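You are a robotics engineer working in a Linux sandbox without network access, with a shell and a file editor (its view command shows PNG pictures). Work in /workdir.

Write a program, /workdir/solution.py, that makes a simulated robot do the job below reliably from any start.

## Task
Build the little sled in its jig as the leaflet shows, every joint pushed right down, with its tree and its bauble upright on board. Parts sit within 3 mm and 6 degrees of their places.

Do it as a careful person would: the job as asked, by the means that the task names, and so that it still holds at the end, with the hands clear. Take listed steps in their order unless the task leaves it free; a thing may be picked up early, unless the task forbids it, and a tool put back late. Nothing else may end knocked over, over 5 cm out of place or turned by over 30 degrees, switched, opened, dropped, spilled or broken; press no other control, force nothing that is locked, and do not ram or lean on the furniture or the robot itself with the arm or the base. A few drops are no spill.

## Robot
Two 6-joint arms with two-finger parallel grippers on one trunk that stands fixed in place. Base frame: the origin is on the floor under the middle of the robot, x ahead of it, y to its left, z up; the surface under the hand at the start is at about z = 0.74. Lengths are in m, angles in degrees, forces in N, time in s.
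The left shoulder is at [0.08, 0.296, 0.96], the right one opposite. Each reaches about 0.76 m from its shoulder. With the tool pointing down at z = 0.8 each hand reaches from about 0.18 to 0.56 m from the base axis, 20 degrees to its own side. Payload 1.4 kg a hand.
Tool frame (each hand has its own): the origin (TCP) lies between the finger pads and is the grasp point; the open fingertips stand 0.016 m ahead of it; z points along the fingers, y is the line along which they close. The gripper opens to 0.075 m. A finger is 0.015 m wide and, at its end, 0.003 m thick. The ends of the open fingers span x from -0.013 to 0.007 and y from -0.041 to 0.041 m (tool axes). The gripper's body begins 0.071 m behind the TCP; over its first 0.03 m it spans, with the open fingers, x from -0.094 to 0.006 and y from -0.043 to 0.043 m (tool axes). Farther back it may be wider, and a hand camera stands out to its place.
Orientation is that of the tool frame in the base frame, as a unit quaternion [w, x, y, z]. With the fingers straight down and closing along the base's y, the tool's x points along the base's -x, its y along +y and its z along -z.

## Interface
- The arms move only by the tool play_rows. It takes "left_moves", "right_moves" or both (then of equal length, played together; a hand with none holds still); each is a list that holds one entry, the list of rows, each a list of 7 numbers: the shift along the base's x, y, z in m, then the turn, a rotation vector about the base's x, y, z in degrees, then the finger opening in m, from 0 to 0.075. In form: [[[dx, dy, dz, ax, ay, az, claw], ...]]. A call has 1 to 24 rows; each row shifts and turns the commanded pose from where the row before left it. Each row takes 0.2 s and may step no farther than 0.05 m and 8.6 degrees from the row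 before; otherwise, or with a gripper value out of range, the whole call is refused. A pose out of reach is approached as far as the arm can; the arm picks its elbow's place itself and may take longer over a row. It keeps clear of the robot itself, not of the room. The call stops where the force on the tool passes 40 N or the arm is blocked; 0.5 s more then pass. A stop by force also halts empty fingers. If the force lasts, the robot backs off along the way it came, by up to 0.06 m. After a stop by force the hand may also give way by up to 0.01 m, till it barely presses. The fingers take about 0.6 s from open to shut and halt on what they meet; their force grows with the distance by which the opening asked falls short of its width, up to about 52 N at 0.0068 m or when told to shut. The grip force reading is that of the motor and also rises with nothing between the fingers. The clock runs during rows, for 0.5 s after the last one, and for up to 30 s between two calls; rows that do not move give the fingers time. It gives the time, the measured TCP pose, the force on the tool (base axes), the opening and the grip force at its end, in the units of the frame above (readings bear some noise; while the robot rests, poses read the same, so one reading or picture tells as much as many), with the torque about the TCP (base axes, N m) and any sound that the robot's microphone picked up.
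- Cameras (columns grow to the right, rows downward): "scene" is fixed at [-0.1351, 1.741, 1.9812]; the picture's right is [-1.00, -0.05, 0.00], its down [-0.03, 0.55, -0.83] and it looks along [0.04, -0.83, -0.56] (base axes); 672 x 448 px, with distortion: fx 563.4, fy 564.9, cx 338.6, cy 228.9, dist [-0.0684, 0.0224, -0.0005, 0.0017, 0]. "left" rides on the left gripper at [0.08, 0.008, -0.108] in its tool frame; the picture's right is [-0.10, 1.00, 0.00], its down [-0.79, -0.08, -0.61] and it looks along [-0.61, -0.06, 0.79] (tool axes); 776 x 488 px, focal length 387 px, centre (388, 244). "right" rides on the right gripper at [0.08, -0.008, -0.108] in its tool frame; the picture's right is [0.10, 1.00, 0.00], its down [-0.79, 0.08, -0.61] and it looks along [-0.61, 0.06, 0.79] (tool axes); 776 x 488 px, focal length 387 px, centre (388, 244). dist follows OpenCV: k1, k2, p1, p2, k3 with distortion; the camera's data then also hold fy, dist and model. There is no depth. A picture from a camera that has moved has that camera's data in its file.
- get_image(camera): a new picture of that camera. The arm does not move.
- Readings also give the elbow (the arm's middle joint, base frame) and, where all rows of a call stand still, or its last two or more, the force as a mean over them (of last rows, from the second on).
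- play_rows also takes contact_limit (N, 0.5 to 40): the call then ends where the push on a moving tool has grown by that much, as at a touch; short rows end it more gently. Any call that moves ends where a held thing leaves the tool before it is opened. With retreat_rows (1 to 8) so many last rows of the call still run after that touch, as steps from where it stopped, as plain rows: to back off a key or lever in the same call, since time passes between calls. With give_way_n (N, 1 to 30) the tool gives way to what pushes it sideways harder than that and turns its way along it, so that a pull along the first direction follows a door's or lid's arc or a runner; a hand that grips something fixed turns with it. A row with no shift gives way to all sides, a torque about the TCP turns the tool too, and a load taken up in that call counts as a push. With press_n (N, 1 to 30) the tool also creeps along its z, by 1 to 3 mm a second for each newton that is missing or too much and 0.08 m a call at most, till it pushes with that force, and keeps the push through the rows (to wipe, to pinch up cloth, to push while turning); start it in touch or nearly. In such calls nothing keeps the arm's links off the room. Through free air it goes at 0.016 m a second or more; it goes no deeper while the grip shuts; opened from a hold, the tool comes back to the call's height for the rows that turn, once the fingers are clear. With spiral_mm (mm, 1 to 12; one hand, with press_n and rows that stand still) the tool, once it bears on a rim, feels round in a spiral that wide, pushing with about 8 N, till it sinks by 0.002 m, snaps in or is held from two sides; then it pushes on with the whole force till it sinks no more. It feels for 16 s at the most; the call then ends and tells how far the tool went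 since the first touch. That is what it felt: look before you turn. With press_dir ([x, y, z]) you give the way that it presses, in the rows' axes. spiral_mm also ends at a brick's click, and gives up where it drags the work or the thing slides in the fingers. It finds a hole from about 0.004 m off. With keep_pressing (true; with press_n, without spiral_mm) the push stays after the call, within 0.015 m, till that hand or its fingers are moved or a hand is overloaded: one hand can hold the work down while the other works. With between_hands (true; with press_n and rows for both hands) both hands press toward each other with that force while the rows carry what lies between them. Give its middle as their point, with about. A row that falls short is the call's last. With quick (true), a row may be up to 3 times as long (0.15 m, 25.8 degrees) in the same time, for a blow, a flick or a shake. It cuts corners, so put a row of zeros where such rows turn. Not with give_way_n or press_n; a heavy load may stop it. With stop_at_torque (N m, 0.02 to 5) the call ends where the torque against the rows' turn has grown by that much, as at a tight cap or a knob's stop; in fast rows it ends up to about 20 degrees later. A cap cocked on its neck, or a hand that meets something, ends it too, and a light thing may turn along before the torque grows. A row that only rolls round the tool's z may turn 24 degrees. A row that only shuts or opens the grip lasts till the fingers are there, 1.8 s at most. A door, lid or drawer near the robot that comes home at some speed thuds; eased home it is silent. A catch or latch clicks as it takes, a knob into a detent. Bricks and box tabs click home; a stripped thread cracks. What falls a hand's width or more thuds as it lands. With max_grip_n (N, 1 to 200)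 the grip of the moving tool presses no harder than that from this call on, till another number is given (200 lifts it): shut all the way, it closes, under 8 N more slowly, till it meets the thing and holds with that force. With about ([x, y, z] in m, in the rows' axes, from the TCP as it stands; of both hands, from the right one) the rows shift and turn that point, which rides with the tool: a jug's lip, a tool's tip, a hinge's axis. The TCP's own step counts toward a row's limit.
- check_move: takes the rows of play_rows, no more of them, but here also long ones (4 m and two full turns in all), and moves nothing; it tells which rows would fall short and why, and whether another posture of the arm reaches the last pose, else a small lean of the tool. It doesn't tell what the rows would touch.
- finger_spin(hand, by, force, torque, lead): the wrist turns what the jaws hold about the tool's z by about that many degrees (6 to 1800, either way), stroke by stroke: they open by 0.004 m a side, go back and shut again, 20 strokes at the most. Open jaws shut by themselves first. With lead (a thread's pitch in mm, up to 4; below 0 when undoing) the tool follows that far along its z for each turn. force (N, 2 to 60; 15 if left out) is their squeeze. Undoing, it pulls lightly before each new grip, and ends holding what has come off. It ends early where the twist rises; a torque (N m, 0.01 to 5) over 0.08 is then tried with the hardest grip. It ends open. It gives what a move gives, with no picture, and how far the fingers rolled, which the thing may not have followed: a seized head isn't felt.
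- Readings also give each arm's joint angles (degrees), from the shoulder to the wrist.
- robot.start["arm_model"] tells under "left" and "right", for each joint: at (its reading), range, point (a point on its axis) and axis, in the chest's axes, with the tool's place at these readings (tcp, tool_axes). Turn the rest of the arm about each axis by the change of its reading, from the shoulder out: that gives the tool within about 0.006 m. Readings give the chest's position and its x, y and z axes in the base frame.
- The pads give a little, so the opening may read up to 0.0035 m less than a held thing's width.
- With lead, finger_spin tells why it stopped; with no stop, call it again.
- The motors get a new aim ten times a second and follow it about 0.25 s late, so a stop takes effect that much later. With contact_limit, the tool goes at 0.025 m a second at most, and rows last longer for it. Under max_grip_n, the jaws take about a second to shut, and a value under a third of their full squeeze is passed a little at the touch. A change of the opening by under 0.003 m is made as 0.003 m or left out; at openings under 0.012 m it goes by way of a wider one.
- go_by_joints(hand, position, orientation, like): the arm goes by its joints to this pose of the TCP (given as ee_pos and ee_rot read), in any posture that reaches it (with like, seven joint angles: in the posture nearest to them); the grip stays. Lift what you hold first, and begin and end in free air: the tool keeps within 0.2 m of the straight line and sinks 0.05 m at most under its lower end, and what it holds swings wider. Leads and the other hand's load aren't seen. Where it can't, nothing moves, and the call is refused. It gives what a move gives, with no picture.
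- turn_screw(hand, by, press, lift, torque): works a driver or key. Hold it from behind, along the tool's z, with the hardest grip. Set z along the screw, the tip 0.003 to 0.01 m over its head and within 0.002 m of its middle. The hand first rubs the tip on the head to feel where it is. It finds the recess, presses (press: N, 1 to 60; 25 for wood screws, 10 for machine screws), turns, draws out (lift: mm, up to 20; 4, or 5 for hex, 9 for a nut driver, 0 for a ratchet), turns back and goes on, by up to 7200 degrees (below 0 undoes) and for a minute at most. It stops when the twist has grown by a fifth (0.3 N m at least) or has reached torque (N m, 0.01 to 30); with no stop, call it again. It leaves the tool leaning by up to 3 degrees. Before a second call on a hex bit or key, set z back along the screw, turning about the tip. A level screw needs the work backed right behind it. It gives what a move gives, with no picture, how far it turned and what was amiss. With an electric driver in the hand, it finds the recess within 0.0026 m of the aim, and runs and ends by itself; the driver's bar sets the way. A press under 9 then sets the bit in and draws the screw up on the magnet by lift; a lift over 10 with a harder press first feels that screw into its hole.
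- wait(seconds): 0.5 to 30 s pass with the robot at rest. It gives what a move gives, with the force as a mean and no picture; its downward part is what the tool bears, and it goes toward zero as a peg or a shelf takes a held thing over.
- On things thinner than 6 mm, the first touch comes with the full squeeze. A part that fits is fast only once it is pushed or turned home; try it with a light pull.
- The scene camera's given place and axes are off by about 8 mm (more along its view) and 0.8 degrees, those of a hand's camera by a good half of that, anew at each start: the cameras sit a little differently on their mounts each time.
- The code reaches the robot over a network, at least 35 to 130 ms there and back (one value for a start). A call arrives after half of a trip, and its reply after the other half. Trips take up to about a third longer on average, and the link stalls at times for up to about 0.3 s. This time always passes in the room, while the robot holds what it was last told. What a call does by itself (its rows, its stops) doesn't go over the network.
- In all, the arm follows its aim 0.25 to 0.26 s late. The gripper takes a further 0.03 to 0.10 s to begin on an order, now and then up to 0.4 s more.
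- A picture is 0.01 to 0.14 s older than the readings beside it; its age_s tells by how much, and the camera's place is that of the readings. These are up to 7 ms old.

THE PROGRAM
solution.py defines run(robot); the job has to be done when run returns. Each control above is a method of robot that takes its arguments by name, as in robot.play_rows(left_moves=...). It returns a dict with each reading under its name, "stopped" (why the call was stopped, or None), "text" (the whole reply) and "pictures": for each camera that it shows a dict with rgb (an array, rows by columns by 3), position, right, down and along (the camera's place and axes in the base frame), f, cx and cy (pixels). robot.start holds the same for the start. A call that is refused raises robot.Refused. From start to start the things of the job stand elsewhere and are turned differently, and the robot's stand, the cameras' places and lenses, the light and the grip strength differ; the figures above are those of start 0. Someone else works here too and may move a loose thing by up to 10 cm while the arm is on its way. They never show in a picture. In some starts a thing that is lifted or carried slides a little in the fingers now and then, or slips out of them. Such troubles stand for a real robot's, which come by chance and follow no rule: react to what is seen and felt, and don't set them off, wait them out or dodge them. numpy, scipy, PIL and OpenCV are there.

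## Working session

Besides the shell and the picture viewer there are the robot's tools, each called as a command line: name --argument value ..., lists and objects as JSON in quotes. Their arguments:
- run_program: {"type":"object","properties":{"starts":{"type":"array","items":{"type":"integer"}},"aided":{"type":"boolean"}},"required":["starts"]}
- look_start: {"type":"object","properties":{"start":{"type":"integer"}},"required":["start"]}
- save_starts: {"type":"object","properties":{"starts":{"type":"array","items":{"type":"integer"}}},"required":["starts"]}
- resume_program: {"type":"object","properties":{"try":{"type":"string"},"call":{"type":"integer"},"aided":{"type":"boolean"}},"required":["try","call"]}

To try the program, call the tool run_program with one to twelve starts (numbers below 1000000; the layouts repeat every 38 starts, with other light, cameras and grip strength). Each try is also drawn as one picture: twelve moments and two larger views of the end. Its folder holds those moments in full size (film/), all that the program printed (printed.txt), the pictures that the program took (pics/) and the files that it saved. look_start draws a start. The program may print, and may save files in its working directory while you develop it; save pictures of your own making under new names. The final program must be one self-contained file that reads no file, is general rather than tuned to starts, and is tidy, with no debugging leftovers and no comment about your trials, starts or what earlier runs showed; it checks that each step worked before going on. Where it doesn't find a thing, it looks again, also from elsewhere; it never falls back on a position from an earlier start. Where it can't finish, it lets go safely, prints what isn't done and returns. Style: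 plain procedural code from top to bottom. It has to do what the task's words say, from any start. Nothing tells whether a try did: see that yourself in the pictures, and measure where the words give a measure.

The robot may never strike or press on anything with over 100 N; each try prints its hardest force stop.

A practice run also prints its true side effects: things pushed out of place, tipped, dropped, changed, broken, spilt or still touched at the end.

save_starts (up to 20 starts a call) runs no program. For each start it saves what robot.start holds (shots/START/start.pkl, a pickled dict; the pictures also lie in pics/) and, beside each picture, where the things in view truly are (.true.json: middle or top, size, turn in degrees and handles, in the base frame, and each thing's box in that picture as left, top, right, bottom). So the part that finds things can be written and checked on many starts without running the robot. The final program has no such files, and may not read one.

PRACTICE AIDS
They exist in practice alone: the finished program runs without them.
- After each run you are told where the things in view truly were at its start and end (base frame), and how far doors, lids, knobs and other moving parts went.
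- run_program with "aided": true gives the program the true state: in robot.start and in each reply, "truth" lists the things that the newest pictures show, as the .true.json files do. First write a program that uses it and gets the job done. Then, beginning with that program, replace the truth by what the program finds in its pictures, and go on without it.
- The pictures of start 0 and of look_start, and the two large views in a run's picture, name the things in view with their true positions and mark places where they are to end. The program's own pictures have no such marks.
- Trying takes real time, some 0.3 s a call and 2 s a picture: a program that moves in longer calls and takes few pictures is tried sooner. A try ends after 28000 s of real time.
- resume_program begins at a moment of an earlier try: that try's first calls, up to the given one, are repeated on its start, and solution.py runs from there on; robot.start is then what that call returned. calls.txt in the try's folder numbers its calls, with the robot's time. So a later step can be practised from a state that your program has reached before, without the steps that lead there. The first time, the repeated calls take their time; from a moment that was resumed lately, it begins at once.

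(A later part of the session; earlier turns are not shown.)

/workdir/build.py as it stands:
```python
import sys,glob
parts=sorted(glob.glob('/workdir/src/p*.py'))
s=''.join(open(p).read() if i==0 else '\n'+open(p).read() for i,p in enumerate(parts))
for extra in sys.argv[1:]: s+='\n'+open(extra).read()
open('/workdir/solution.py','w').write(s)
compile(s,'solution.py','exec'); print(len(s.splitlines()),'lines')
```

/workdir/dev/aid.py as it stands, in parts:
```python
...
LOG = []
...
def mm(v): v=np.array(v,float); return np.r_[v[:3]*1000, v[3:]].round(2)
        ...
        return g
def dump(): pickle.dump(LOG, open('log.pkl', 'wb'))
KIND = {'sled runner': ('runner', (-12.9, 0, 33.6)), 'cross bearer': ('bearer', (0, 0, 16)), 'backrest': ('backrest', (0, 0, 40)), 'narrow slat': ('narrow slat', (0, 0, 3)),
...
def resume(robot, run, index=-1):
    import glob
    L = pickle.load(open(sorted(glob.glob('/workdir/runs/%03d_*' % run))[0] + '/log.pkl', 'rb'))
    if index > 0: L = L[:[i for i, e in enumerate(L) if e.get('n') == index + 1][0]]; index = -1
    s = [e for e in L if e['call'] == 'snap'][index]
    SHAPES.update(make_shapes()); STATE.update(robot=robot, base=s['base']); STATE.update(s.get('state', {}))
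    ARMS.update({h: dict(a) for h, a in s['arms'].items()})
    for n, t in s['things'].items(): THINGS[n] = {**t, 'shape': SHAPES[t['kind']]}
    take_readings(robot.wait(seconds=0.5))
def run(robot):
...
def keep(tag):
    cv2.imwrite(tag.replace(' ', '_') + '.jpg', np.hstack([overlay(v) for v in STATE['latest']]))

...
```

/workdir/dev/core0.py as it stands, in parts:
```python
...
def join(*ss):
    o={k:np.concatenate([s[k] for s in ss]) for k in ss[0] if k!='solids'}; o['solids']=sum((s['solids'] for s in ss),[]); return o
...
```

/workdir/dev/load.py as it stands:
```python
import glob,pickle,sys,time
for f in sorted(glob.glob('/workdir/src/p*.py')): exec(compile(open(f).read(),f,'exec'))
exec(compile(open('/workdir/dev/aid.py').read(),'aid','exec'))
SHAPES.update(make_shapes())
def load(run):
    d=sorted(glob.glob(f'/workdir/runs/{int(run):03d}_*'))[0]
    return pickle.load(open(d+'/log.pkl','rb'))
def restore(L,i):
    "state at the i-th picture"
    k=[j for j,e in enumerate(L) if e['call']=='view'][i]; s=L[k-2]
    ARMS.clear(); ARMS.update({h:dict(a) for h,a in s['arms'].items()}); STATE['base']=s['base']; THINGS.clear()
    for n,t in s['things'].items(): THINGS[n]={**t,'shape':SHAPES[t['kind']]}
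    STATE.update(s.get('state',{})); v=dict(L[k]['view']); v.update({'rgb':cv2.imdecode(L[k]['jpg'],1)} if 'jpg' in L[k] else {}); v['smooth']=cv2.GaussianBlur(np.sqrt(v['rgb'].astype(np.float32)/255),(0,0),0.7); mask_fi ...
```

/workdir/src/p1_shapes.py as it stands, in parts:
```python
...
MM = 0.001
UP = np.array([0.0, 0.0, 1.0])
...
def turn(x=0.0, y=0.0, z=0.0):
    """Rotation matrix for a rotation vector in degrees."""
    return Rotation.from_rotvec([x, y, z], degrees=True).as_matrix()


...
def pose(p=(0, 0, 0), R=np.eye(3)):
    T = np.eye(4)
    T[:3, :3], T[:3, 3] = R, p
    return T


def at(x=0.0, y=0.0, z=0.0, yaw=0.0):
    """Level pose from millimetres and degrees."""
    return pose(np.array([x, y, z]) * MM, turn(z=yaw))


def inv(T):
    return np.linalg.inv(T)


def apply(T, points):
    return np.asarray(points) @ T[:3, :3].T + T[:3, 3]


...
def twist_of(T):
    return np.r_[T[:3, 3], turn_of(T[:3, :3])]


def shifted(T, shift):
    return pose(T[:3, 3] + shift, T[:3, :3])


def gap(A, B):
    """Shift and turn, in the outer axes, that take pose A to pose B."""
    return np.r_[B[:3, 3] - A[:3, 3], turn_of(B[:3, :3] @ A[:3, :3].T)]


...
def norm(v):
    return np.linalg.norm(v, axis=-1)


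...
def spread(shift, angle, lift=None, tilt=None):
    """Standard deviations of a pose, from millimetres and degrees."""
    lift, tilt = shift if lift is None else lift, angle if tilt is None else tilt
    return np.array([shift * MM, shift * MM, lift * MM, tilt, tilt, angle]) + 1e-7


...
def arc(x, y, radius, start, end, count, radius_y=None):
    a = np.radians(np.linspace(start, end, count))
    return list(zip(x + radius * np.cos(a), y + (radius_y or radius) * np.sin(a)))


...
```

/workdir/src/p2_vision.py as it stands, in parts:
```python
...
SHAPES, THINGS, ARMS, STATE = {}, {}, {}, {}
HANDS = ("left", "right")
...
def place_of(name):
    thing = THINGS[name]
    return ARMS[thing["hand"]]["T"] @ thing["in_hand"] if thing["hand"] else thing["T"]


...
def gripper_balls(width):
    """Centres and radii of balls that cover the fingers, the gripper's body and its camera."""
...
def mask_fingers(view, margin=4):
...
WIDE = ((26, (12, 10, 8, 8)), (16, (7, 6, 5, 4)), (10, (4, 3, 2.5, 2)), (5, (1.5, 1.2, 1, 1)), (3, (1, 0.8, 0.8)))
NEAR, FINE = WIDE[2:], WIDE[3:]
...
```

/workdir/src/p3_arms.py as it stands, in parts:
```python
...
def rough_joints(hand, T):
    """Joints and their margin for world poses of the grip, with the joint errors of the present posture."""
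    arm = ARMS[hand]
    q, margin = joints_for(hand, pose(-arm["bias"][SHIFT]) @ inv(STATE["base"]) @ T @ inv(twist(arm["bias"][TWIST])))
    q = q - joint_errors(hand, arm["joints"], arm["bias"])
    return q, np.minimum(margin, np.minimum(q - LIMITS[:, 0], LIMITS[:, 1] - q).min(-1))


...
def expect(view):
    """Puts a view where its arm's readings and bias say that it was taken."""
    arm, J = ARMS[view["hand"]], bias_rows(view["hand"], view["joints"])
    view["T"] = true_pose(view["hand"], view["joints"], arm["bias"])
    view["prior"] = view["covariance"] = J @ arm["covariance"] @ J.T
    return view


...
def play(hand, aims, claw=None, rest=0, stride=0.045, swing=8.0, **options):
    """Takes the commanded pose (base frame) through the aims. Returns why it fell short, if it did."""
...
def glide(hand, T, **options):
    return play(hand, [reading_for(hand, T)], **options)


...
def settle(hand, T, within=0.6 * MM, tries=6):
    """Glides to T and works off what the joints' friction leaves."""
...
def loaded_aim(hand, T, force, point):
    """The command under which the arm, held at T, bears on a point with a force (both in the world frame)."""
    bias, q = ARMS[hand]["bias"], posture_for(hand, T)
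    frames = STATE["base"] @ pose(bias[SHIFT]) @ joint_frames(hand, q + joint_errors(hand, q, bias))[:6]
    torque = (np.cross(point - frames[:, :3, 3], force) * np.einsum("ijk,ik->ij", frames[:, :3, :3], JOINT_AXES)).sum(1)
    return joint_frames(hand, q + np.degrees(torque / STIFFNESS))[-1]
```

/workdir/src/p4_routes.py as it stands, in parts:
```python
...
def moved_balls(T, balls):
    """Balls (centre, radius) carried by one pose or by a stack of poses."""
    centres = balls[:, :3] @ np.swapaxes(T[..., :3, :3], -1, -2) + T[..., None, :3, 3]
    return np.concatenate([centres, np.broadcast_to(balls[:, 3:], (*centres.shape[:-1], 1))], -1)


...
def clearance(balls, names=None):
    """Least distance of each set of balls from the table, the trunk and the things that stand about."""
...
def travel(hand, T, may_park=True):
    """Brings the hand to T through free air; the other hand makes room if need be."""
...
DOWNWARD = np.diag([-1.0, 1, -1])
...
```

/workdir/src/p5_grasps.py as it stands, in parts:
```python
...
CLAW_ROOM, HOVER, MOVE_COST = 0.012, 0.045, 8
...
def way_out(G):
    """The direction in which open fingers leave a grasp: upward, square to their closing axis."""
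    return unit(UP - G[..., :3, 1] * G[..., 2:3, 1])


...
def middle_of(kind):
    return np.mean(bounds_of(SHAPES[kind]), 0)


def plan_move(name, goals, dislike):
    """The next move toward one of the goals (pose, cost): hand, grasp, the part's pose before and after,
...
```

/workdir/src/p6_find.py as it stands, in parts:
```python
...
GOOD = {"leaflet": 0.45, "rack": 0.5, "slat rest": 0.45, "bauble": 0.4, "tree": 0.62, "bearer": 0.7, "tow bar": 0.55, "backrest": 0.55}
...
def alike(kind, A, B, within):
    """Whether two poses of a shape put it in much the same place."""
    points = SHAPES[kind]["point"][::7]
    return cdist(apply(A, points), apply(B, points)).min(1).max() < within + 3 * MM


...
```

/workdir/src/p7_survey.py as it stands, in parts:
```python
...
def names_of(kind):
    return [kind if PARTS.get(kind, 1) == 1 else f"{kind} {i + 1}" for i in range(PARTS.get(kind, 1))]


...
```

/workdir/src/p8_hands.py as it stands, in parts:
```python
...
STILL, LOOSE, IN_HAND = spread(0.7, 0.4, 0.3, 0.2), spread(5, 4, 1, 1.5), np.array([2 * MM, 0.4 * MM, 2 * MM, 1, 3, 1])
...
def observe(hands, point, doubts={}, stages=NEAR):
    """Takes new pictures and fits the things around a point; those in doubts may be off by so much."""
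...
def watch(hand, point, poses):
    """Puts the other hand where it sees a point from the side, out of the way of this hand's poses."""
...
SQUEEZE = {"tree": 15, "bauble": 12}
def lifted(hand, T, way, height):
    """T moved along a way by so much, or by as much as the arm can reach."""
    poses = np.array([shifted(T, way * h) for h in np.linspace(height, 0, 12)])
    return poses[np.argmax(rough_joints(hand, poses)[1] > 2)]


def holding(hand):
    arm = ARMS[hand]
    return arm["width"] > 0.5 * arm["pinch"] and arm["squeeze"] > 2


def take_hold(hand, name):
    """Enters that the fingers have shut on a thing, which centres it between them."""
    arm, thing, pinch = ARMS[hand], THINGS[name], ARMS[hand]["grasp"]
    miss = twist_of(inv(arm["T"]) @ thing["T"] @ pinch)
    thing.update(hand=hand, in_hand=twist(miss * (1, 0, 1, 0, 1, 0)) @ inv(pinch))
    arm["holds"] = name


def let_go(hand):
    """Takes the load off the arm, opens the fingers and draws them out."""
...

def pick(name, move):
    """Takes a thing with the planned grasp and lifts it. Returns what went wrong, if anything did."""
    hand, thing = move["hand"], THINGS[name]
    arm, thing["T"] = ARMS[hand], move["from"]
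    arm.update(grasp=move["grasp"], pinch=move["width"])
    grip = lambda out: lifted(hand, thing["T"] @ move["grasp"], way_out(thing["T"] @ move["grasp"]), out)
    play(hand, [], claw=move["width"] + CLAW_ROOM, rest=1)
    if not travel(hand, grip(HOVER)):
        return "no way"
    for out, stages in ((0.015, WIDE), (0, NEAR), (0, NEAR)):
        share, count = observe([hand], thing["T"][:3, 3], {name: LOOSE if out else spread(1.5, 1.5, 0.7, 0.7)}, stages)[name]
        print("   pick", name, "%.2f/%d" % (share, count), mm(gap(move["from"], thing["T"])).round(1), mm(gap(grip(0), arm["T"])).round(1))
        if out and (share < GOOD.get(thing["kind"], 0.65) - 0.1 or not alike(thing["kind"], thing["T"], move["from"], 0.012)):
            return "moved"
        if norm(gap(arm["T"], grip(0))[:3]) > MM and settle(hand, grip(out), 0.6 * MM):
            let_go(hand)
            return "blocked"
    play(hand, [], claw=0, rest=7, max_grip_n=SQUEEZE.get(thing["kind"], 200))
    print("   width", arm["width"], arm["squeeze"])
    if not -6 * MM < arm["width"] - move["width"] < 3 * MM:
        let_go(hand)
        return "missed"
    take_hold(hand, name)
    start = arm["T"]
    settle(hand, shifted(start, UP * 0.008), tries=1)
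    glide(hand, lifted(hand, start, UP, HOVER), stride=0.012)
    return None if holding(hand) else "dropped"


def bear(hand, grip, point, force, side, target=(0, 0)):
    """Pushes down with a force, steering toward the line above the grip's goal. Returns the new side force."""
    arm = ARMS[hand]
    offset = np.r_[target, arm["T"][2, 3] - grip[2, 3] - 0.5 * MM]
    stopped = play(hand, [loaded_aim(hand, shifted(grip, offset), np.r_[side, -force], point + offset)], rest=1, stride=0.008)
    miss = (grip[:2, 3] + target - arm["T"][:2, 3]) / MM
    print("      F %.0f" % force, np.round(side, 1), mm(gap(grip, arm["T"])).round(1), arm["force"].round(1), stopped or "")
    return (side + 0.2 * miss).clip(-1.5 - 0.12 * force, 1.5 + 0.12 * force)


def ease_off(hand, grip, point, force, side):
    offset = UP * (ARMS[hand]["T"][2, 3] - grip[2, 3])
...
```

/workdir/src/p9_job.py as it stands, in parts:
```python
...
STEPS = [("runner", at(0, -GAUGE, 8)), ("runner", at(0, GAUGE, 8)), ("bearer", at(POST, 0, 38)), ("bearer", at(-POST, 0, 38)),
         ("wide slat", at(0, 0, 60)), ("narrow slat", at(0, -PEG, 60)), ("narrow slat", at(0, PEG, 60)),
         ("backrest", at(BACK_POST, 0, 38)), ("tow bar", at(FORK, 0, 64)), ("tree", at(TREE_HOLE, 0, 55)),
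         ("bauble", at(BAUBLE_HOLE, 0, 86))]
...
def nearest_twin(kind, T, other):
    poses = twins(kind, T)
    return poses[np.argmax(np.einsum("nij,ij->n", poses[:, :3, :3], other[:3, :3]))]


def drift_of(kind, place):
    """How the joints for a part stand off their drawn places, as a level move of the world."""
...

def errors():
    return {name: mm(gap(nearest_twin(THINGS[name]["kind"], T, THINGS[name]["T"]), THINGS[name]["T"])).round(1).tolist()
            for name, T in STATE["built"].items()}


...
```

```bash
cd /workdir; cat > dev/t22.py <<'E'
exec(open('/workdir/dev/load.py').read())
def show(run,a,b):
    L=load(run); base=[e for e in L if e['call']=='snap'][-1]['base']
    for e in L:
        if e['call']=='play_rows' and a<=e['n']<=b:
            r=e['r']; f=base[:3,:3]@r['left_contact_force']; t=base[:3,:3]@r['left_torque']
            if f[2]>3: print(e['n'],'z %.1f'%(r['left_ee_pos'][2]*1000),'F',f.round(1),'T',t.round(2),'arm y %.0f x %.0f'%(t[0]/f[2]*1000,-t[1]/f[2]*1000))
show(15,250,264); print(); show(15,308,326); print(); show(18,0,60); print(); show(22,0,30)
E
python3 dev/t22.py; cut -c1-150 runs/019_start3/printed.txt | head -20; cut -c1-150 runs/020_start3/printed.txt | head -20
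```

```text
253 z 824.0 F [ 4.1 -1.2  4. ] T [-0.12  0.02  0.01] arm y -30 x -5
254 z 822.7 F [-0.   0.1  4.2] T [0.01 0.04 0.  ] arm y 2 x -10
255 z 822.2 F [-0.4 -0.2  6.3] T [ 0.   -0.01 -0.01] arm y 0 x 2
256 z 820.7 F [-0.9  2.2  7.6] T [ 0.04 -0.05  0.02] arm y 5 x 7
257 z 817.8 F [-0.9 -0.6  8. ] T [ 0.   -0.02  0.03] arm y 0 x 2
258 z 813.9 F [-4.1  2.5  8.8] T [-0.22 -0.02 -0.06] arm y -25 x 2
259 z 806.3 F [-0.5  0.3 13.3] T [ 0.16  0.17 -0.02] arm y 12 x -13
260 z 805.6 F [-0.3  0.5 17.8] T [0.33 0.2  0.  ] arm y 19 x -11
261 z 804.0 F [-1.1  0.6 22.1] T [ 0.31  0.07 -0.03] arm y 14 x -3
262 z 801.5 F [ 0.1  0.8 26.8] T [0.5  0.13 0.03] arm y 19 x -5

309 z 811.8 F [-0.2 -0.3  3.2] T [-0.    0.04  0.  ] arm y -0 x -12
312 z 810.8 F [-1.3 -0.5  3.2] T [ 0.08  0.03 -0.04] arm y 25 x -9
313 z 810.5 F [-1.7 -0.8  6.4] T [0.09 0.01 0.05] arm y 14 x -2
314 z 808.9 F [ 2.  -2.7  7.4] T [0.11 0.03 0.02] arm y 15 x -4
315 z 808.3 F [-0.2 -3.1  9.4] T [0.12 0.04 0.06] arm y 13 x -4
316 z 808.1 F [-0.8 -1.3 10. ] T [ 0.17  0.05 -0.02] arm y 17 x -5
317 z 807.5 F [-0.7 -3.5 11.5] T [0.17 0.07 0.05] arm y 15 x -6
318 z 807.9 F [ 1.6 -4.1 11.7] T [0.23 0.08 0.07] arm y 20 x -7
319 z 807.5 F [-2.  -4.  11.9] T [0.19 0.02 0.05] arm y 16 x -2
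320 z 807.5 F [ 0.8 -4.3 12.7] T [0.21 0.07 0.03] arm y 17 x -6
321 z 807.1 F [-0.4 -3.1 12. ] T [0.2  0.02 0.03] arm y 17 x -2
322 z 807.3 F [-1.8 -3.1 10.8] T [ 0.18  0.07 -0.01] arm y 17 x -7
323 z 807.5 F [ 0.5 -5.3 11.1] T [ 0.22  0.07 -0.02] arm y 20 x -6

17 z 813.2 F [0.1 0.3 5.3] T [0.04 0.03 0.  ] arm y 8 x -6
20 z 812.6 F [ 2.8 -2.2  6.9] T [0.06 0.09 0.  ] arm y 9 x -13
23 z 811.5 F [-1.1  0.1  7.8] T [0.01 0.01 0.03] arm y 1 x -1
26 z 807.5 F [-0.2 -1.5  6.6] T [ 0.18 -0.02 -0.04] arm y 27 x 3
29 z 799.7 F [ 1.4 -2.   9.8] T [ 0.25  0.02 -0.06] arm y 26 x -2
32 z 798.4 F [-2.4 -1.4 14.5] T [ 0.14 -0.01  0.05] arm y 10 x 1
35 z 798.0 F [-1.9  0.2 16. ] T [ 0.08 -0.01  0.08] arm y 5 x 1
38 z 797.6 F [-1.1 -0.9 18.1] T [0.25 0.04 0.15] arm y 14 x -2
41 z 797.2 F [ 0.4 -3.1 18.7] T [0.29 0.02 0.04] arm y 16 x -1
44 z 798.3 F [-3.9 -2.7 12.2] T [ 0.04 -0.08 -0.02] arm y 3 x 7
47 z 799.7 F [-0.1 -3.4  5.6] T [-0.02 -0.02  0.07] arm y -4 x 4
50 z 800.6 F [-0.7 -2.4  3. ] T [-0.08  0.02  0.06] arm y -27 x -7

15 z 813.8 F [ 0.3 -0.8  3. ] T [-0.06  0.03 -0.05] arm y -20 x -10
17 z 813.1 F [-0.1  0.5  3.3] T [-0.13 -0.02 -0.04] arm y -39 x 6
20 z 810.6 F [-1.9  1.6  3.6] T [-0.05  0.03 -0.05] arm y -14 x -8
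21 z 808.5 F [ 0.5 -0.4  6.9] T [-0.07  0.05 -0.03] arm y -10 x -7
22 z 805.7 F [ 0.6 -0.4  7.1] T [ 0.22  0.01 -0.01] arm y 31 x -1
     start b1(-0.6 1.1 0.2 -0.1 -0.3) r1(-0.7 -0.0 -0.0 -1.6 0.0) r2(-0.9 -0.1 0.0 -1.9 0.0)
Fy 0 Fz 3 [ 0.3  0.4 -0.2  0.  -0.2  0.1] [ 1.3 -1.3  2.3]       b1(-0.6 1.1 0.3 -0.2 -0.5) r1(-0.7 0.0 -0.0 -1.5 0.0) r2(-0.9 -0.2 0.0 -2.0 -0.0)
Fy -1 Fz 3 [-0.2 -0.8  0.2 -0.1 -0.2 -0. ] [-0.4 -0.3  3.5]       b1(-0.6 1.0 0.3 -0.1 -0.6) r1(-0.7 0.1 -0.1 -1.3 0.0) r2(-1.0 -0.2 -0.0 -1.9 0.0)
Fy -2 Fz 3 [-0.3 -1.3  0.3 -0.2 -0.2 -0.1] [-1.5  2.6  4.1]       b1(-0.6 1.0 0.3 -0.1 -0.5) r1(-0.7 0.1 -0.1 -1.2 0.0) r2(-0.9 -0.2 -0.0 -1.9 0.0)
Fy -3 Fz 3 [-0.2 -1.8  0.3 -0.2 -0.  -0.2] [-0.4  1.7  3.7]       b1(-0.6 0.9 0.2 -0.1 -0.3) r1(-0.6 0.1 -0.1 -1.0 -0.0) r2(-1.0 -0.2 -0.0 -1.9 0.0)
Fy -4 Fz 3 [-0.2 -2.2  0.4 -0.3 -0.  -0.2] [0.5 2.4 4.5]       b1(-0.6 0.9 0.2 -0.1 -0.3) r1(-0.6 0.2 -0.1 -0.9 -0.0) r2(-0.9 -0.2 -0.0 -1.9 -0.0)
Fy -2 Fz 3 [-0.3 -1.5  0.2 -0.2 -0.1 -0.1] [-0.   0.9  4. ]       b1(-0.5 0.9 0.2 -0.1 -0.4) r1(-0.6 0.2 -0.1 -0.9 0.0) r2(-0.9 -0.2 -0.0 -1.9 -0.0)
Fy 0 Fz 3 [ 0.3  0.2 -0.1 -0.1 -0.2 -0. ] [0.5 0.4 4.6]       b1(-0.5 0.9 0.2 -0.2 -0.5) r1(-0.5 0.2 -0.1 -0.8 -0.0) r2(-0.9 -0.2 -0.0 -1.9 -0.0)
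Fy 1 Fz 3 [ 0.5  1.8 -0.3  0.2 -0.2  0.1] [-1.  -0.   2.6]       b1(-0.5 0.9 0.2 -0.1 -0.5) r1(-0.5 0.2 -0.1 -0.8 -0.0) r2(-0.9 -0.1 -0.0 -1.9 -0.0)
Fy 2 Fz 3 [ 0.8  2.9 -0.5  0.2 -0.2  0.2] [-0.3 -1.2  3. ]       b1(-0.5 0.9 0.2 -0.2 -0.5) r1(-0.6 0.2 -0.1 -0.8 0.0) r2(-0.9 -0.1 -0.0 -1.9 -0.0)
Fy 3 Fz 3 [ 0.7  3.4 -0.5  0.4 -0.2  0.3] [ 0.8 -3.1  4.5]       b1(-0.5 1.1 0.2 -0.1 -0.6) r1(-0.6 0.3 -0.1 -1.2 -0.0) r2(-0.9 0.1 -0.0 -1.9 -0.0)
Fy 4 Fz 3 [ 0.4  4.2 -0.6  0.5  0.   0.4] [-0.8 -2.4  1.9]       b1(-0.5 1.2 0.2 -0.0 -0.5) r1(-0.6 0.3 -0.1 -1.3 -0.0) r2(-0.9 0.1 -0.1 -1.8 -0.0)
Fy 2 Fz 3 [ 0.4  3.  -0.7  0.4 -0.2  0.3] [-2.3 -0.3  2.9]       b1(-0.6 1.2 0.3 -0.0 -0.6) r1(-0.6 0.3 -0.1 -1.3 -0.0) r2(-1.0 0.2 -0.0 -1.9 0.0)
Fy 0 Fz 3 [-0.1 -0.2 -0.4  0.  -0.2  0.1] [-1.3  1.   2.5]       b1(-0.5 0.9 0.3 -0.1 -0.6) r1(-0.6 0.2 -0.1 -0.9 -0.1) r2(-0.9 -0.2 0.0 -1.9 -0.1)
Fy 0 Fz 0 [ 0.6 -0.4  0.5 -0.2 -0.2  0.1] [ 0.4 -0.6  0.9]       b1(-0.4 0.9 0.2 -0.1 -0.6) r1(-0.5 0.3 -0.1 -0.8 -0.0) r2(-0.8 -0.2 -0.0 -1.9 -0.1)
Fy 0 Fz -2 [ 0.9 -0.5  2.1 -0.3 -0.4  0.1] [-0.2 -0.8 -0.7]       b1(0.2 0.9 1.5 -0.1 -0.7) r1(0.2 0.3 -0.1 -0.8 -0.1) r2(-0.2 -0.1 1.2 -2.0 -0.1)
Fy 0 Fz -4 [ 1.5  0.   5.6 -0.4 -0.4  0.2] [-0.1  0.8 -0.8]       b1(0.3 1.0 4.6 -0.3 -0.6) r1(0.2 0.2 0.1 -1.0 0.0) r2(-0.0 -0.1 4.4 -2.0 -0.2)
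Fy 0 Fz -6 [ 3.6 -3.5 15.1 -1.5 -1.  -0.1] [-0.9  1.1 -1.3]       b1(3.0 -2.6 14.1 -1.3 -1.3) r1(0.1 0.0 3.2 2.8 0.7) r2(2.2 -3.8 12.3 -3.0 0.3)
Fy 0 Fz -8 [ 6.  -3.9 20.5 -2.  -1.7  0.1] [ 0.1  1.2 -1.4]       b1(5.7 -2.6 19.3 -1.6 -2.0) r1(0.2 -0.3 11.0 2.7 3.8) r2(6.1 -4.5 18.8 -3.5 -1.4)
Fy 0 Fz -10 [ 9.7 -5.8 28.1 -2.5 -2.7  0.4] [ 4.9  0.3 -0.9]       b1(10.7 -4.7 27.3 -2.3 -3.1) r1(2.4 0.4 14.2 6.1 3.2) r2(10.9 -7.1 24.8 -4.1 -1.2)
F 12 40 0 [-0.5  0.4 -2.1  0.1] [-0.8  1.6 11. ]        b1(-0.6 0.8 0.1 -0.0 -0.0) r1(-0.7 0.2 -0.1 -0.9 -0.0) r2(-0.9 -0.2 -0.0 -1.9 0.0)
F -1 0 4 [ 0.4 -0.8  2.9 -0.4] [-0.3 -0.1 -0.7]        b1(-0.4 0.8 2.2 -0.0 -0.0) r1(-0.2 0.3 -0.1 -0.6 -0.0) r2(-0.8 -0.0 2.0 -1.6 0.1)
F 20 40 0 [-1.9 -0.2 -4.1 -0.6] [ 0.3  0.5 19.2]        b1(-0.3 0.6 0.1 -0.2 -0.3) r1(-0.1 0.3 -0.1 -0.2 0.0) r2(-0.6 -0.2 -0.1 -1.6 0.0)
F -1 0 4 [ 0.1 -1.9  3.8 -0.4] [ 5.5 -1.5 -1.5]        b1(-0.6 0.5 2.4 0.8 -0.2) r1(-0.4 0.4 -0.2 -0.1 -0.0) r2(-0.8 0.2 1.4 -0.6 -0.1)
F 28 40 0 [-4.7  0.3 -7.  -1.3] [-0.5  2.9 25.1]        b1(-0.8 0.2 0.0 -0.1 0.3) r1(-0.5 0.2 -0.1 -0.0 -0.0) r2(-0.8 -0.2 -0.0 -1.0 -0.0)
F -1 0 4 [ 0.2 -2.5  3.9 -0.7] [-0.9  0.6 -0.5]        b1(-0.7 -0.9 3.5 1.5 -0.3) r1(-0.4 0.2 3.9 1.4 -0.3) r2(-0.9 -0.2 -0.0 0.9 -0.0)
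F 35 40 0 [ -6.9  -0.1 -13.4  -1.9] [ 0.9  1.3 29.3]        b1(-4.9 -0.3 -6.9 1.2 0.7) r1(-0.7 -3.1 1.5 0.2 -0.5) r2(-0.3 0.2 -0.0 1.1 -0.5)
F -1 0 4 [ 0.3 -3.1  4.  -1. ] [-0.2  0.4 -0.2]        b1(-0.4 -1.4 4.0 2.0 -0.3) r1(-0.2 -0.2 0.2 1.4 -0.1) r2(-0.7 -0.1 0.2 1.6 -0.0)
```

```bash
cd /workdir; cp -r src /tmp/src_ctx4; python3 - <<'E'
s=open('src/p8_hands.py').read()
a=s.index('def pick(name, move):')
s=s[:a]+'''def pick(name, move):
    """Takes a thing with the planned grasp and lifts it. Returns what went wrong, if anything did."""
    hand, thing = move["hand"], THINGS[name]
    arm, thing["T"] = ARMS[hand], move["from"]
    arm.update(grasp=move["grasp"], pinch=move["width"])
    grip = lambda out: lifted(hand, thing["T"] @ move["grasp"], way_out(thing["T"] @ move["grasp"]), out)
    play(hand, [], claw=move["width"] + CLAW_ROOM, rest=1)
    if not travel(hand, grip(HOVER)):
        return "no way"
    for i, out in enumerate((0.02, 0, 0, 0)):
        share, count = observe([hand], thing["T"][:3, 3], {name: LOOSE if out else spread(1.5, 1.5, 0.7, 0.7)},
                               WIDE if out else NEAR)[name]
        note("pick", name, "%.2f/%d" % (share, count), mm(gap(move["from"], thing["T"])), mm(gap(grip(0), arm["T"])))
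        if out and (share < GOOD.get(thing["kind"], 0.65) - 0.1 or not alike(thing["kind"], thing["T"], move["from"], 0.012)):
            return "moved"
        if norm(gap(arm["T"], grip(0))[:3]) < MM:
            break
        steps = (0.02, 0.01, 0) if i == 1 else (out,)
        if any(settle(hand, grip(step), MM if step else 0.6 * MM) for step in steps):
            break
    if norm(gap(arm["T"], grip(0))[:3]) > 3 * MM:
        let_go(hand)
        return "blocked"
    play(hand, [], claw=0, rest=7, max_grip_n=SQUEEZE.get(thing["kind"], 200))
    note("width", arm["width"], arm["squeeze"])
    if not -6 * MM < arm["width"] - move["width"] < 3 * MM:
        let_go(hand)
        return "missed"
    take_hold(hand, name)
    start = arm["T"]
    settle(hand, shifted(start, UP * 0.008), tries=1)
    glide(hand, lifted(hand, start, UP, HOVER), stride=0.012)
    return None if holding(hand) else "dropped"


def touch_down(hand, grip):
    """Lowers the grip toward its goal in small steps till something holds it up."""
    arm = ARMS[hand]
    for _ in range(20):
        target = max(arm["T"][2, 3] - grip[2, 3] - 3 * MM, -1.5 * MM)
        stopped = settle(hand, shifted(grip, UP * target), 0.7 * MM, 2)
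        if stopped or arm["T"][2, 3] - grip[2, 3] - target > 1.3 * MM or target < -MM:
            break
    note("down", mm(gap(grip, arm["T"])))


def bear(hand, grip, point, load, rock=np.zeros(3), stir=0.0):
    """Bears on a point with a load (N) while the grip, above its goal, rocks once about that point
    (a rotation vector) and the load's level part goes round a circle."""
    offset, aims = UP * (ARMS[hand]["T"][2, 3] - grip[2, 3]), []
    for x, y in (arc(0, 0, 1, 45, 360, 8) if stir else []) + [(0, 0)]:
        T = pose(point + offset, turn(*(rock * y + UP * 0.7 * norm(rock) * x))) @ pose(-point) @ grip
        aims.append(loaded_aim(hand, T, load + stir * np.array([y, x, 0]), point + offset))
    return play(hand, aims, rest=1, stride=0.03 if stir else 0.012)


def steered(hand, grip, load, force):
    """The next load: so much downward, and sideways what brings the grip back over its goal."""
    side = load[:2] + 0.12 * (grip[:2, 3] - ARMS[hand]["T"][:2, 3]) / MM
    return np.r_[side.clip(-0.8 - 0.15 * force, 0.8 + 0.15 * force), -force]


def ease_off(hand, grip, point, load):
    offset = UP * (ARMS[hand]["T"][2, 3] - grip[2, 3])
    play(hand, [loaded_aim(hand, shifted(grip, offset), load * share, point + offset) for share in (0.5, 0.05)], stride=0.012)


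# How a part goes in: the height (mm) at which it may first touch and that under which it has found its way,
# the force with which it may feel for that and the most that takes it home, and how it is rocked.
FITS = {"runner": (8, 5.5, 4, 7, 0.6 * Y), "bearer": (20, 17, 4, 20, 1.6 * X), "backrest": (20, 17, 4, 20, 1.6 * X),
        "wide slat": (10, 8.3, 4, 20, 1.0 * Y), "narrow slat": (10, 8.3, 4, 20, 1.0 * Y), "tow bar": (15, 11, 3, 8, 1.2 * X),
        "tree": (11, 8.5, 3, 8, 1.5 * Y), "bauble": (6, 4, 1.5, 1.5, 0 * Y)}
FLEX = 0.1


def insert(hand, name, goal, square):
    """Sets the held part into its joints at the goal and rocks it home, drawing the work square on the way.
    Returns the height (mm) at which it stopped."""
    arm, thing = ARMS[hand], THINGS[name]
    _, found, feel, drive, rock = FITS[thing["kind"]]
    grip, load, force, needed, stalls = goal @ inv(thing["in_hand"]), np.zeros(3), 1.5, 0, 0
    height = lambda: (arm["T"][2, 3] - grip[2, 3]) / MM - FLEX * load[2]
    touch_down(hand, grip)
    for _ in range(40):
        before = height()
        place = square if before < found - 3 else goal
        grip, point = place @ inv(thing["in_hand"]), apply(place, JOINT_LEVEL[thing["kind"]])
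        load = steered(hand, grip, load, force)
        stopped = bear(hand, grip, point, load, rock * (0.4 if before < 1 else 1), 0.25 + 0.15 * stalls * (before > found))
        note("  F", load, mm(gap(grip, arm["T"]))[:3], "h %.1f" % height(), arm["force"], stopped or "")
        if before - height() > 1:
            needed, stalls = force, 0
            continue
        limit = feel if height() > found else drive if height() > 1.2 else min(drive, needed + 4)
        stalls += 1
        if stopped or force >= limit and stalls > (5 if height() > found else 2):
            break
        force = min(1.1 * force + 1, limit)
    result = height()
    ease_off(hand, grip, point, load)
    return result


JOINT_LEVEL = {"runner": (0.03, 0, 0), "bearer": UP * 0.01, "backrest": UP * 0.01, "wide slat": UP * 0, "narrow slat": UP * 0,
               "tow bar": UP * 0, "tree": UP * 0, "bauble": UP * 0}


def put(name, move, goal_now):
    """Carries the held thing over its place, measures it there and sets it in. Returns what went wrong."""
    hand, thing = move["hand"], THINGS[name]
    arm, entry = ARMS[hand], FITS[thing["kind"]][0] * MM if move["final"] else 2 * MM
    grip = lambda height: lifted(hand, goal_now() @ inv(thing["in_hand"]), UP, height)
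    if not travel(hand, grip(entry + 0.02)):
        return "no way"
    point = apply(goal_now(), middle_of(thing["kind"]))
    hands = watch(hand, point, [grip(0), grip(HOVER)])
    for i in range(5):
        before = thing["in_hand"]
        share, count = observe(hands, point, {name: IN_HAND / (1 + i)}, NEAR if i else WIDE)[name]
        miss = gap(shifted(goal_now(), UP * (entry + 2.5 * MM)), place_of(name))
        note("over", name, "%.2f/%d" % (share, count), "slid", mm(gap(before, thing["in_hand"])), "miss", mm(miss))
        if not holding(hand):
            return "dropped"
        if i and norm(miss[:2]) < 0.6 * MM:
            break
        settle(hand, grip(entry + 2.5 * MM))
    keep(name + " over")
    if move["final"]:
        insert(hand, name, goal_now(), move["to"])
        observe(hands, point, {name: IN_HAND})
        note("in", mm(gap(move["to"], place_of(name))))
        keep(name + " in")
    else:
        touch_down(hand, grip(0))
    let_go(hand)
    observe(hands, point, {name: spread(2, 2)})
    return None


def pressing_pose(point):
    """The hand and the pose with which shut fingertips best press on a point."""
    options = []
    for hand, yaw, lean in product(HANDS, range(-120, 121, 30), (5, 15, 25, 35, 45)):
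        R = STATE["base"][:3, :3] @ turn(z=yaw) @ turn(y=-lean) @ DOWNWARD
        T = pose(point - R @ (0.005, 0, 0.016), R)
        margin = rough_joints(hand, np.array([T, shifted(T, UP * 0.025)]))[1].min()
        if margin > 3 and clearance(moved_balls(shifted(T, UP * 4 * MM), gripper_balls(0))) > MM:
            options.append((8 / margin + (lean / 25) ** 2 + abs(yaw) / 200, hand, T))
    return min(options, key=lambda option: option[0], default=(0, None, None))[1:]


def press(name, spot, force):
    """Presses on a spot of a built part with the fingertips."""
    point = lambda: apply(THINGS[name]["T"], spot)
    hand, T = pressing_pose(point())
    if not hand:
        return
    tip, load = T[:3, 3] - point(), np.zeros(3)
    grip = lambda: pose(point() + tip, T[:3, :3])
    play(hand, [], claw=0, rest=1, max_grip_n=20)
    hands = watch(hand, point(), [T, shifted(T, UP * HOVER)])
    if not travel(hand, lifted(hand, T, UP, 0.025)):
        return
    for height in (8 * MM, 3 * MM):
        observe(hands, point())
        settle(hand, shifted(grip(), UP * height))
    settle(hand, shifted(grip(), -UP * MM), tries=2)
    for step in np.arange(2, force + 1, 2):
        load = steered(hand, grip(), load, step)
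        stopped = bear(hand, grip(), point(), load)
        note("  P", load, mm(gap(grip(), ARMS[hand]["T"]))[:3], stopped or "")
        if stopped or norm(gap(grip(), ARMS[hand]["T"])[:2]) > 7 * MM:
            break
    ease_off(hand, grip(), point(), load)
    glide(hand, lifted(hand, grip(), UP, HOVER), stride=0.012)
'''
open('src/p8_hands.py','w').write(s)
s=open('src/p9_job.py').read()
a=s.index('def errors():')
s=s[:a]+'''def drawn_place(name):
    return nearest_twin(THINGS[name]["kind"], STATE["built"][name], THINGS[name]["T"])


# The spots of a built part on which it is pressed down.
SPOTS = {"runner": [(-20, 0, 12), (71, 0, 12)], "bearer": [(0, -29, 22), (0, 29, 22)], "backrest": [(0, -22, 77.5), (0, 22, 77.5)],
         "wide slat": [(-40, 0, 6), (40, 0, 6)], "narrow slat": [(-38, 0, 6), (38, 0, 6)],
         "tow bar": [(0, -25, 6.6), (0, 25, 6.6)]}


def inspect():
    """Measures the sled. Returns the spots with how far they stand proud, the proudest first."""
    middle = np.array([0, 0, 0.05])
    result = observe(HANDS, middle, {name: spread(1.5, 2) for name in STATE["built"]}, WIDE[1:])
    proud = []
    for order, (name, place) in enumerate(STATE["built"].items()):
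        for spot in np.reshape(SPOTS.get(THINGS[name]["kind"], []), (-1, 3)) * MM:
            spot = apply(inv(drawn_place(name)) @ place, spot)
            proud.append(((apply(THINGS[name]["T"], spot) - apply(drawn_place(name), spot))[2], name, spot))
    note("sled", *["%s%s(%s|%.1f)" % (n[0], n[-1], " ".join("%.1f" % x for x in mm(gap(drawn_place(n), THINGS[n]["T"]))), result[n][0]) for n in STATE["built"]])
    return sorted(proud, key=lambda entry: -entry[0])


def press_down():
    """Presses on the sled till every joint is right down. Returns the part that will not go down, if one won't."""
    for force in (10, 12, 14, 16, 18, 20, None):
        height, name, spot = inspect()[0]
        if height < 1.1 * MM:
            return None
        if force:
            note("press", name, spot / MM, height / MM)
            press(name, spot, force)
    return name


def do_step(kind, place):
    name = min((n for n in names_of(kind) if n not in STATE["built"]), key=lambda n: norm(THINGS[n]["T"][:3, 3] - place[:3, 3]))
    for attempt in range(4):
        goals = [(place, 0)] + [(place @ pose(R=turn(y=a)), 2 - 0.7 * a) for a in (-4, -8, -12, -16) if kind == "backrest"]
        move = plan_move(name, goals, 0)
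        note(name, "plan", move and (move["hand"], move["final"], "%.1f" % move["cost"], "%.0f" % (move["width"] / MM)), move and mm(twist_of(move["to"] @ move["grasp"] @ pose(R=DOWNWARD))))
        if not move:
            return False
        trouble = pick(name, move) or put(name, move, lambda: (drift_of(kind, place) if move["final"] else at()) @ move["to"])
        if trouble:
            note("TROUBLE", trouble)
            return False
        if move["final"]:
            STATE["built"][name] = place
            stuck = press_down()
            keep(name + " end")
            return not stuck
    return False
'''
open('src/p9_job.py','w').write(s)
s=open('dev/aid.py').read()
s=s.replace("def dump(): pickle.dump(LOG, open('log.pkl', 'wb'))","""def dump(): pickle.dump(LOG, open('log.pkl', 'wb')); open('notes.txt', 'w').write('\\n'.join(NOTES) + '\\n')
NOTES = []
def note(*a):
    f = lambda x: '[' + ' '.join('%.1f' % v for v in x) + ']' if isinstance(x, np.ndarray) else '%.3g' % x if isinstance(x, float) else str(x)
    NOTES.append('%d ' % getattr(STATE.get('robot'), 'n', 0) + ' '.join(map(f, a)))""")
s=s.replace("    ARMS.update({h: dict(a) for h, a in s['arms'].items()})\n    for n, t in s['things'].items(): THINGS[n] = {**t, 'shape': SHAPES[t['kind']]}\n    take_readings","    ARMS.update({h: dict(a) for h, a in s['arms'].items()})\n    for n, t in s['things'].items(): THINGS[n] = {**t, 'shape': SHAPES[t['kind']]}\n    take_readings")
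open('dev/aid.py','w').write(s)
E
cat > exp/e13.py <<'E'
def old_views(run, count=14):
    import glob
    L = pickle.load(open(sorted(glob.glob('/workdir/runs/%03d_*' % run))[0] + '/log.pkl', 'rb')); out = []
    for e in [e for e in L if e['call'] == 'view'][:count]:
        v = dict(e['view']); v['rgb'] = cv2.imdecode(e['jpg'], 1); v['smooth'] = cv2.GaussianBlur(np.sqrt(v['rgb'].astype(np.float32) / 255), (0, 0), 0.7); mask_fingers(v); out.append(expect(v))
    return out
def go(robot):
    resume(robot,15,188); STATE['views']=old_views(15)
    STATE['built']={'runner 2':STEPS[0][1],'runner 1':STEPS[1][1]}
    for kind, place in STEPS[2:]:
        if not do_step(kind, place): break
    print(kind)
E
sed -n 184,190p runs/015_start3/calls.txt; python3 build.py dev/aid.py exp/e13.py
```

```text
184 217.9 s play_rows
185 218.9 s play_rows
186 220.1 s play_rows
187 220.2 s get_image
188 220.4 s get_image
189 222.3 s play_rows
190 226.7 s play_rows
1918 lines
```

resume_program --try "015_start3" --call 188

```text
start 3: the program ran to its end; ended at 603 s after 333 calls; force stops 0; side effects: none; picture: runs/023_start3/film.png
truly, at the start (base frame, m): sled runner middle [0.459, 0.228, 0.778], turned -94.0 degrees; sled runner middle [0.456, 0.183, 0.778], turned -94.0 degrees; cross bearer middle [0.313, 0.247, 0.756], turned 91.0 degrees; cross bearer middle [0.46, 0.31, 0.76], turned -94.0 degrees; backrest middle [0.539, 0.305, 0.784], turned -94.0 degrees; narrow slat middle [0.393, -0.106, 0.756], turned -103.0 degrees; narrow slat middle [0.366, -0.223, 0.756], turned -103.0 degrees; wide slat middle [0.379, -0.165, 0.756], turned -103.0 degrees; tow bar middle [0.58, -0.176, 0.748], turned 94.0 degrees; small bauble middle [0.635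, -0.161, 0.772], turned 156.0 degrees; mini yarn tree middle [0.583, -0.274, 0.777], turned 8.0 degrees; green mailer left front ear middle [0.305, -0.463, 0.741], turned to -0.0 degrees (shut 90.0, open 0.0); green mailer left outer wall middle [0.375, -0.445, 0.741], turned to -0.0 degrees (shut 90.0, open 0.0); green mailer left wall top middle [0.375, -0.41, 0.741], turned to -0.0 degrees (shut 90.0, open 0.0); green mailer left inner wall middle [0.375, -0.376, 0.741], turned to -0.0 degrees (shut 90.0, open 0.0); green mailer front wall middle [0.303, -0.58, 0.741], turned to -0.0 degrees (shut 90.0, open 0.0)
truly, at the end (base frame, m): sled runner middle [0.457, 0.118, 0.782], turned -90.0 degrees; sled runner middle [0.457, 0.039, 0.782], turned -90.0 degrees; cross bearer middle [0.417, 0.079, 0.797], turned 90.0 degrees; cross bearer middle [0.522, 0.077, 0.798], turned -90.0 degrees; backrest middle [0.539, 0.305, 0.784], turned -94.0 degrees; narrow slat middle [0.393, -0.106, 0.756], turned -103.0 degrees; narrow slat middle [0.366, -0.223, 0.756], turned -103.0 degrees; wide slat middle [0.379, -0.165, 0.756], turned -103.0 degrees; tow bar middle [0.58, -0.176, 0.748], turned 94.0 degrees; small bauble middle [0.635, -0.161, 0.772], turned 156.0 degrees; mini yarn tree middle [0.583, -0.274, 0.777], turned 8.0 degrees; slat rest middle [0.379, -0.165, 0.746], turned -103.0 degrees; ornament rack middle [0.522, -0.12, 0.748], turned -90.0 degrees; slotted rack middle [0.472, 0.267, 0.745], turned -94.0 degrees; green mailer left inner wall middle [0.375, -0.376, 0.741], turned to -0.0 degrees (shut 90.0, open 0.0); leaflet middle [0.765, 0.148, 0.873], turned -91.0 degrees
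truly, parts that move: green mailer left front ear turns from 90 (shut) to 0 (open) degrees: -0 at the start, -0 to -0 on the way, -0 at the end; green mailer left outer wall turns from 90 (shut) to 0 (open) degrees: -0 at the start, -0 to -0 on the way, -0 at the end; green mailer left wall top turns from 90 (shut) to 0 (open) degrees: -0 at the start, -0 to -0 on the way, -0 at the end; green mailer left inner wall turns from 90 (shut) to 0 (open) degrees: -0 at the start, -0 to -0 on the way, -0 at the end; green mailer front wall turns from 90 (shut) to 0 (open) degrees: -0 at the start, -0 to -0 on the way, -0 at the end; green mailer left back ear turns from 90 (shut) to 0 (open) degrees: 0 at the start, 0 to 0 on the way, 0 at the end; green mailer left lid wing turns from 90 (shut) to 0 (open) degrees: 0 at the start, 0 to 0 on the way, 0 at the end
bearer
```

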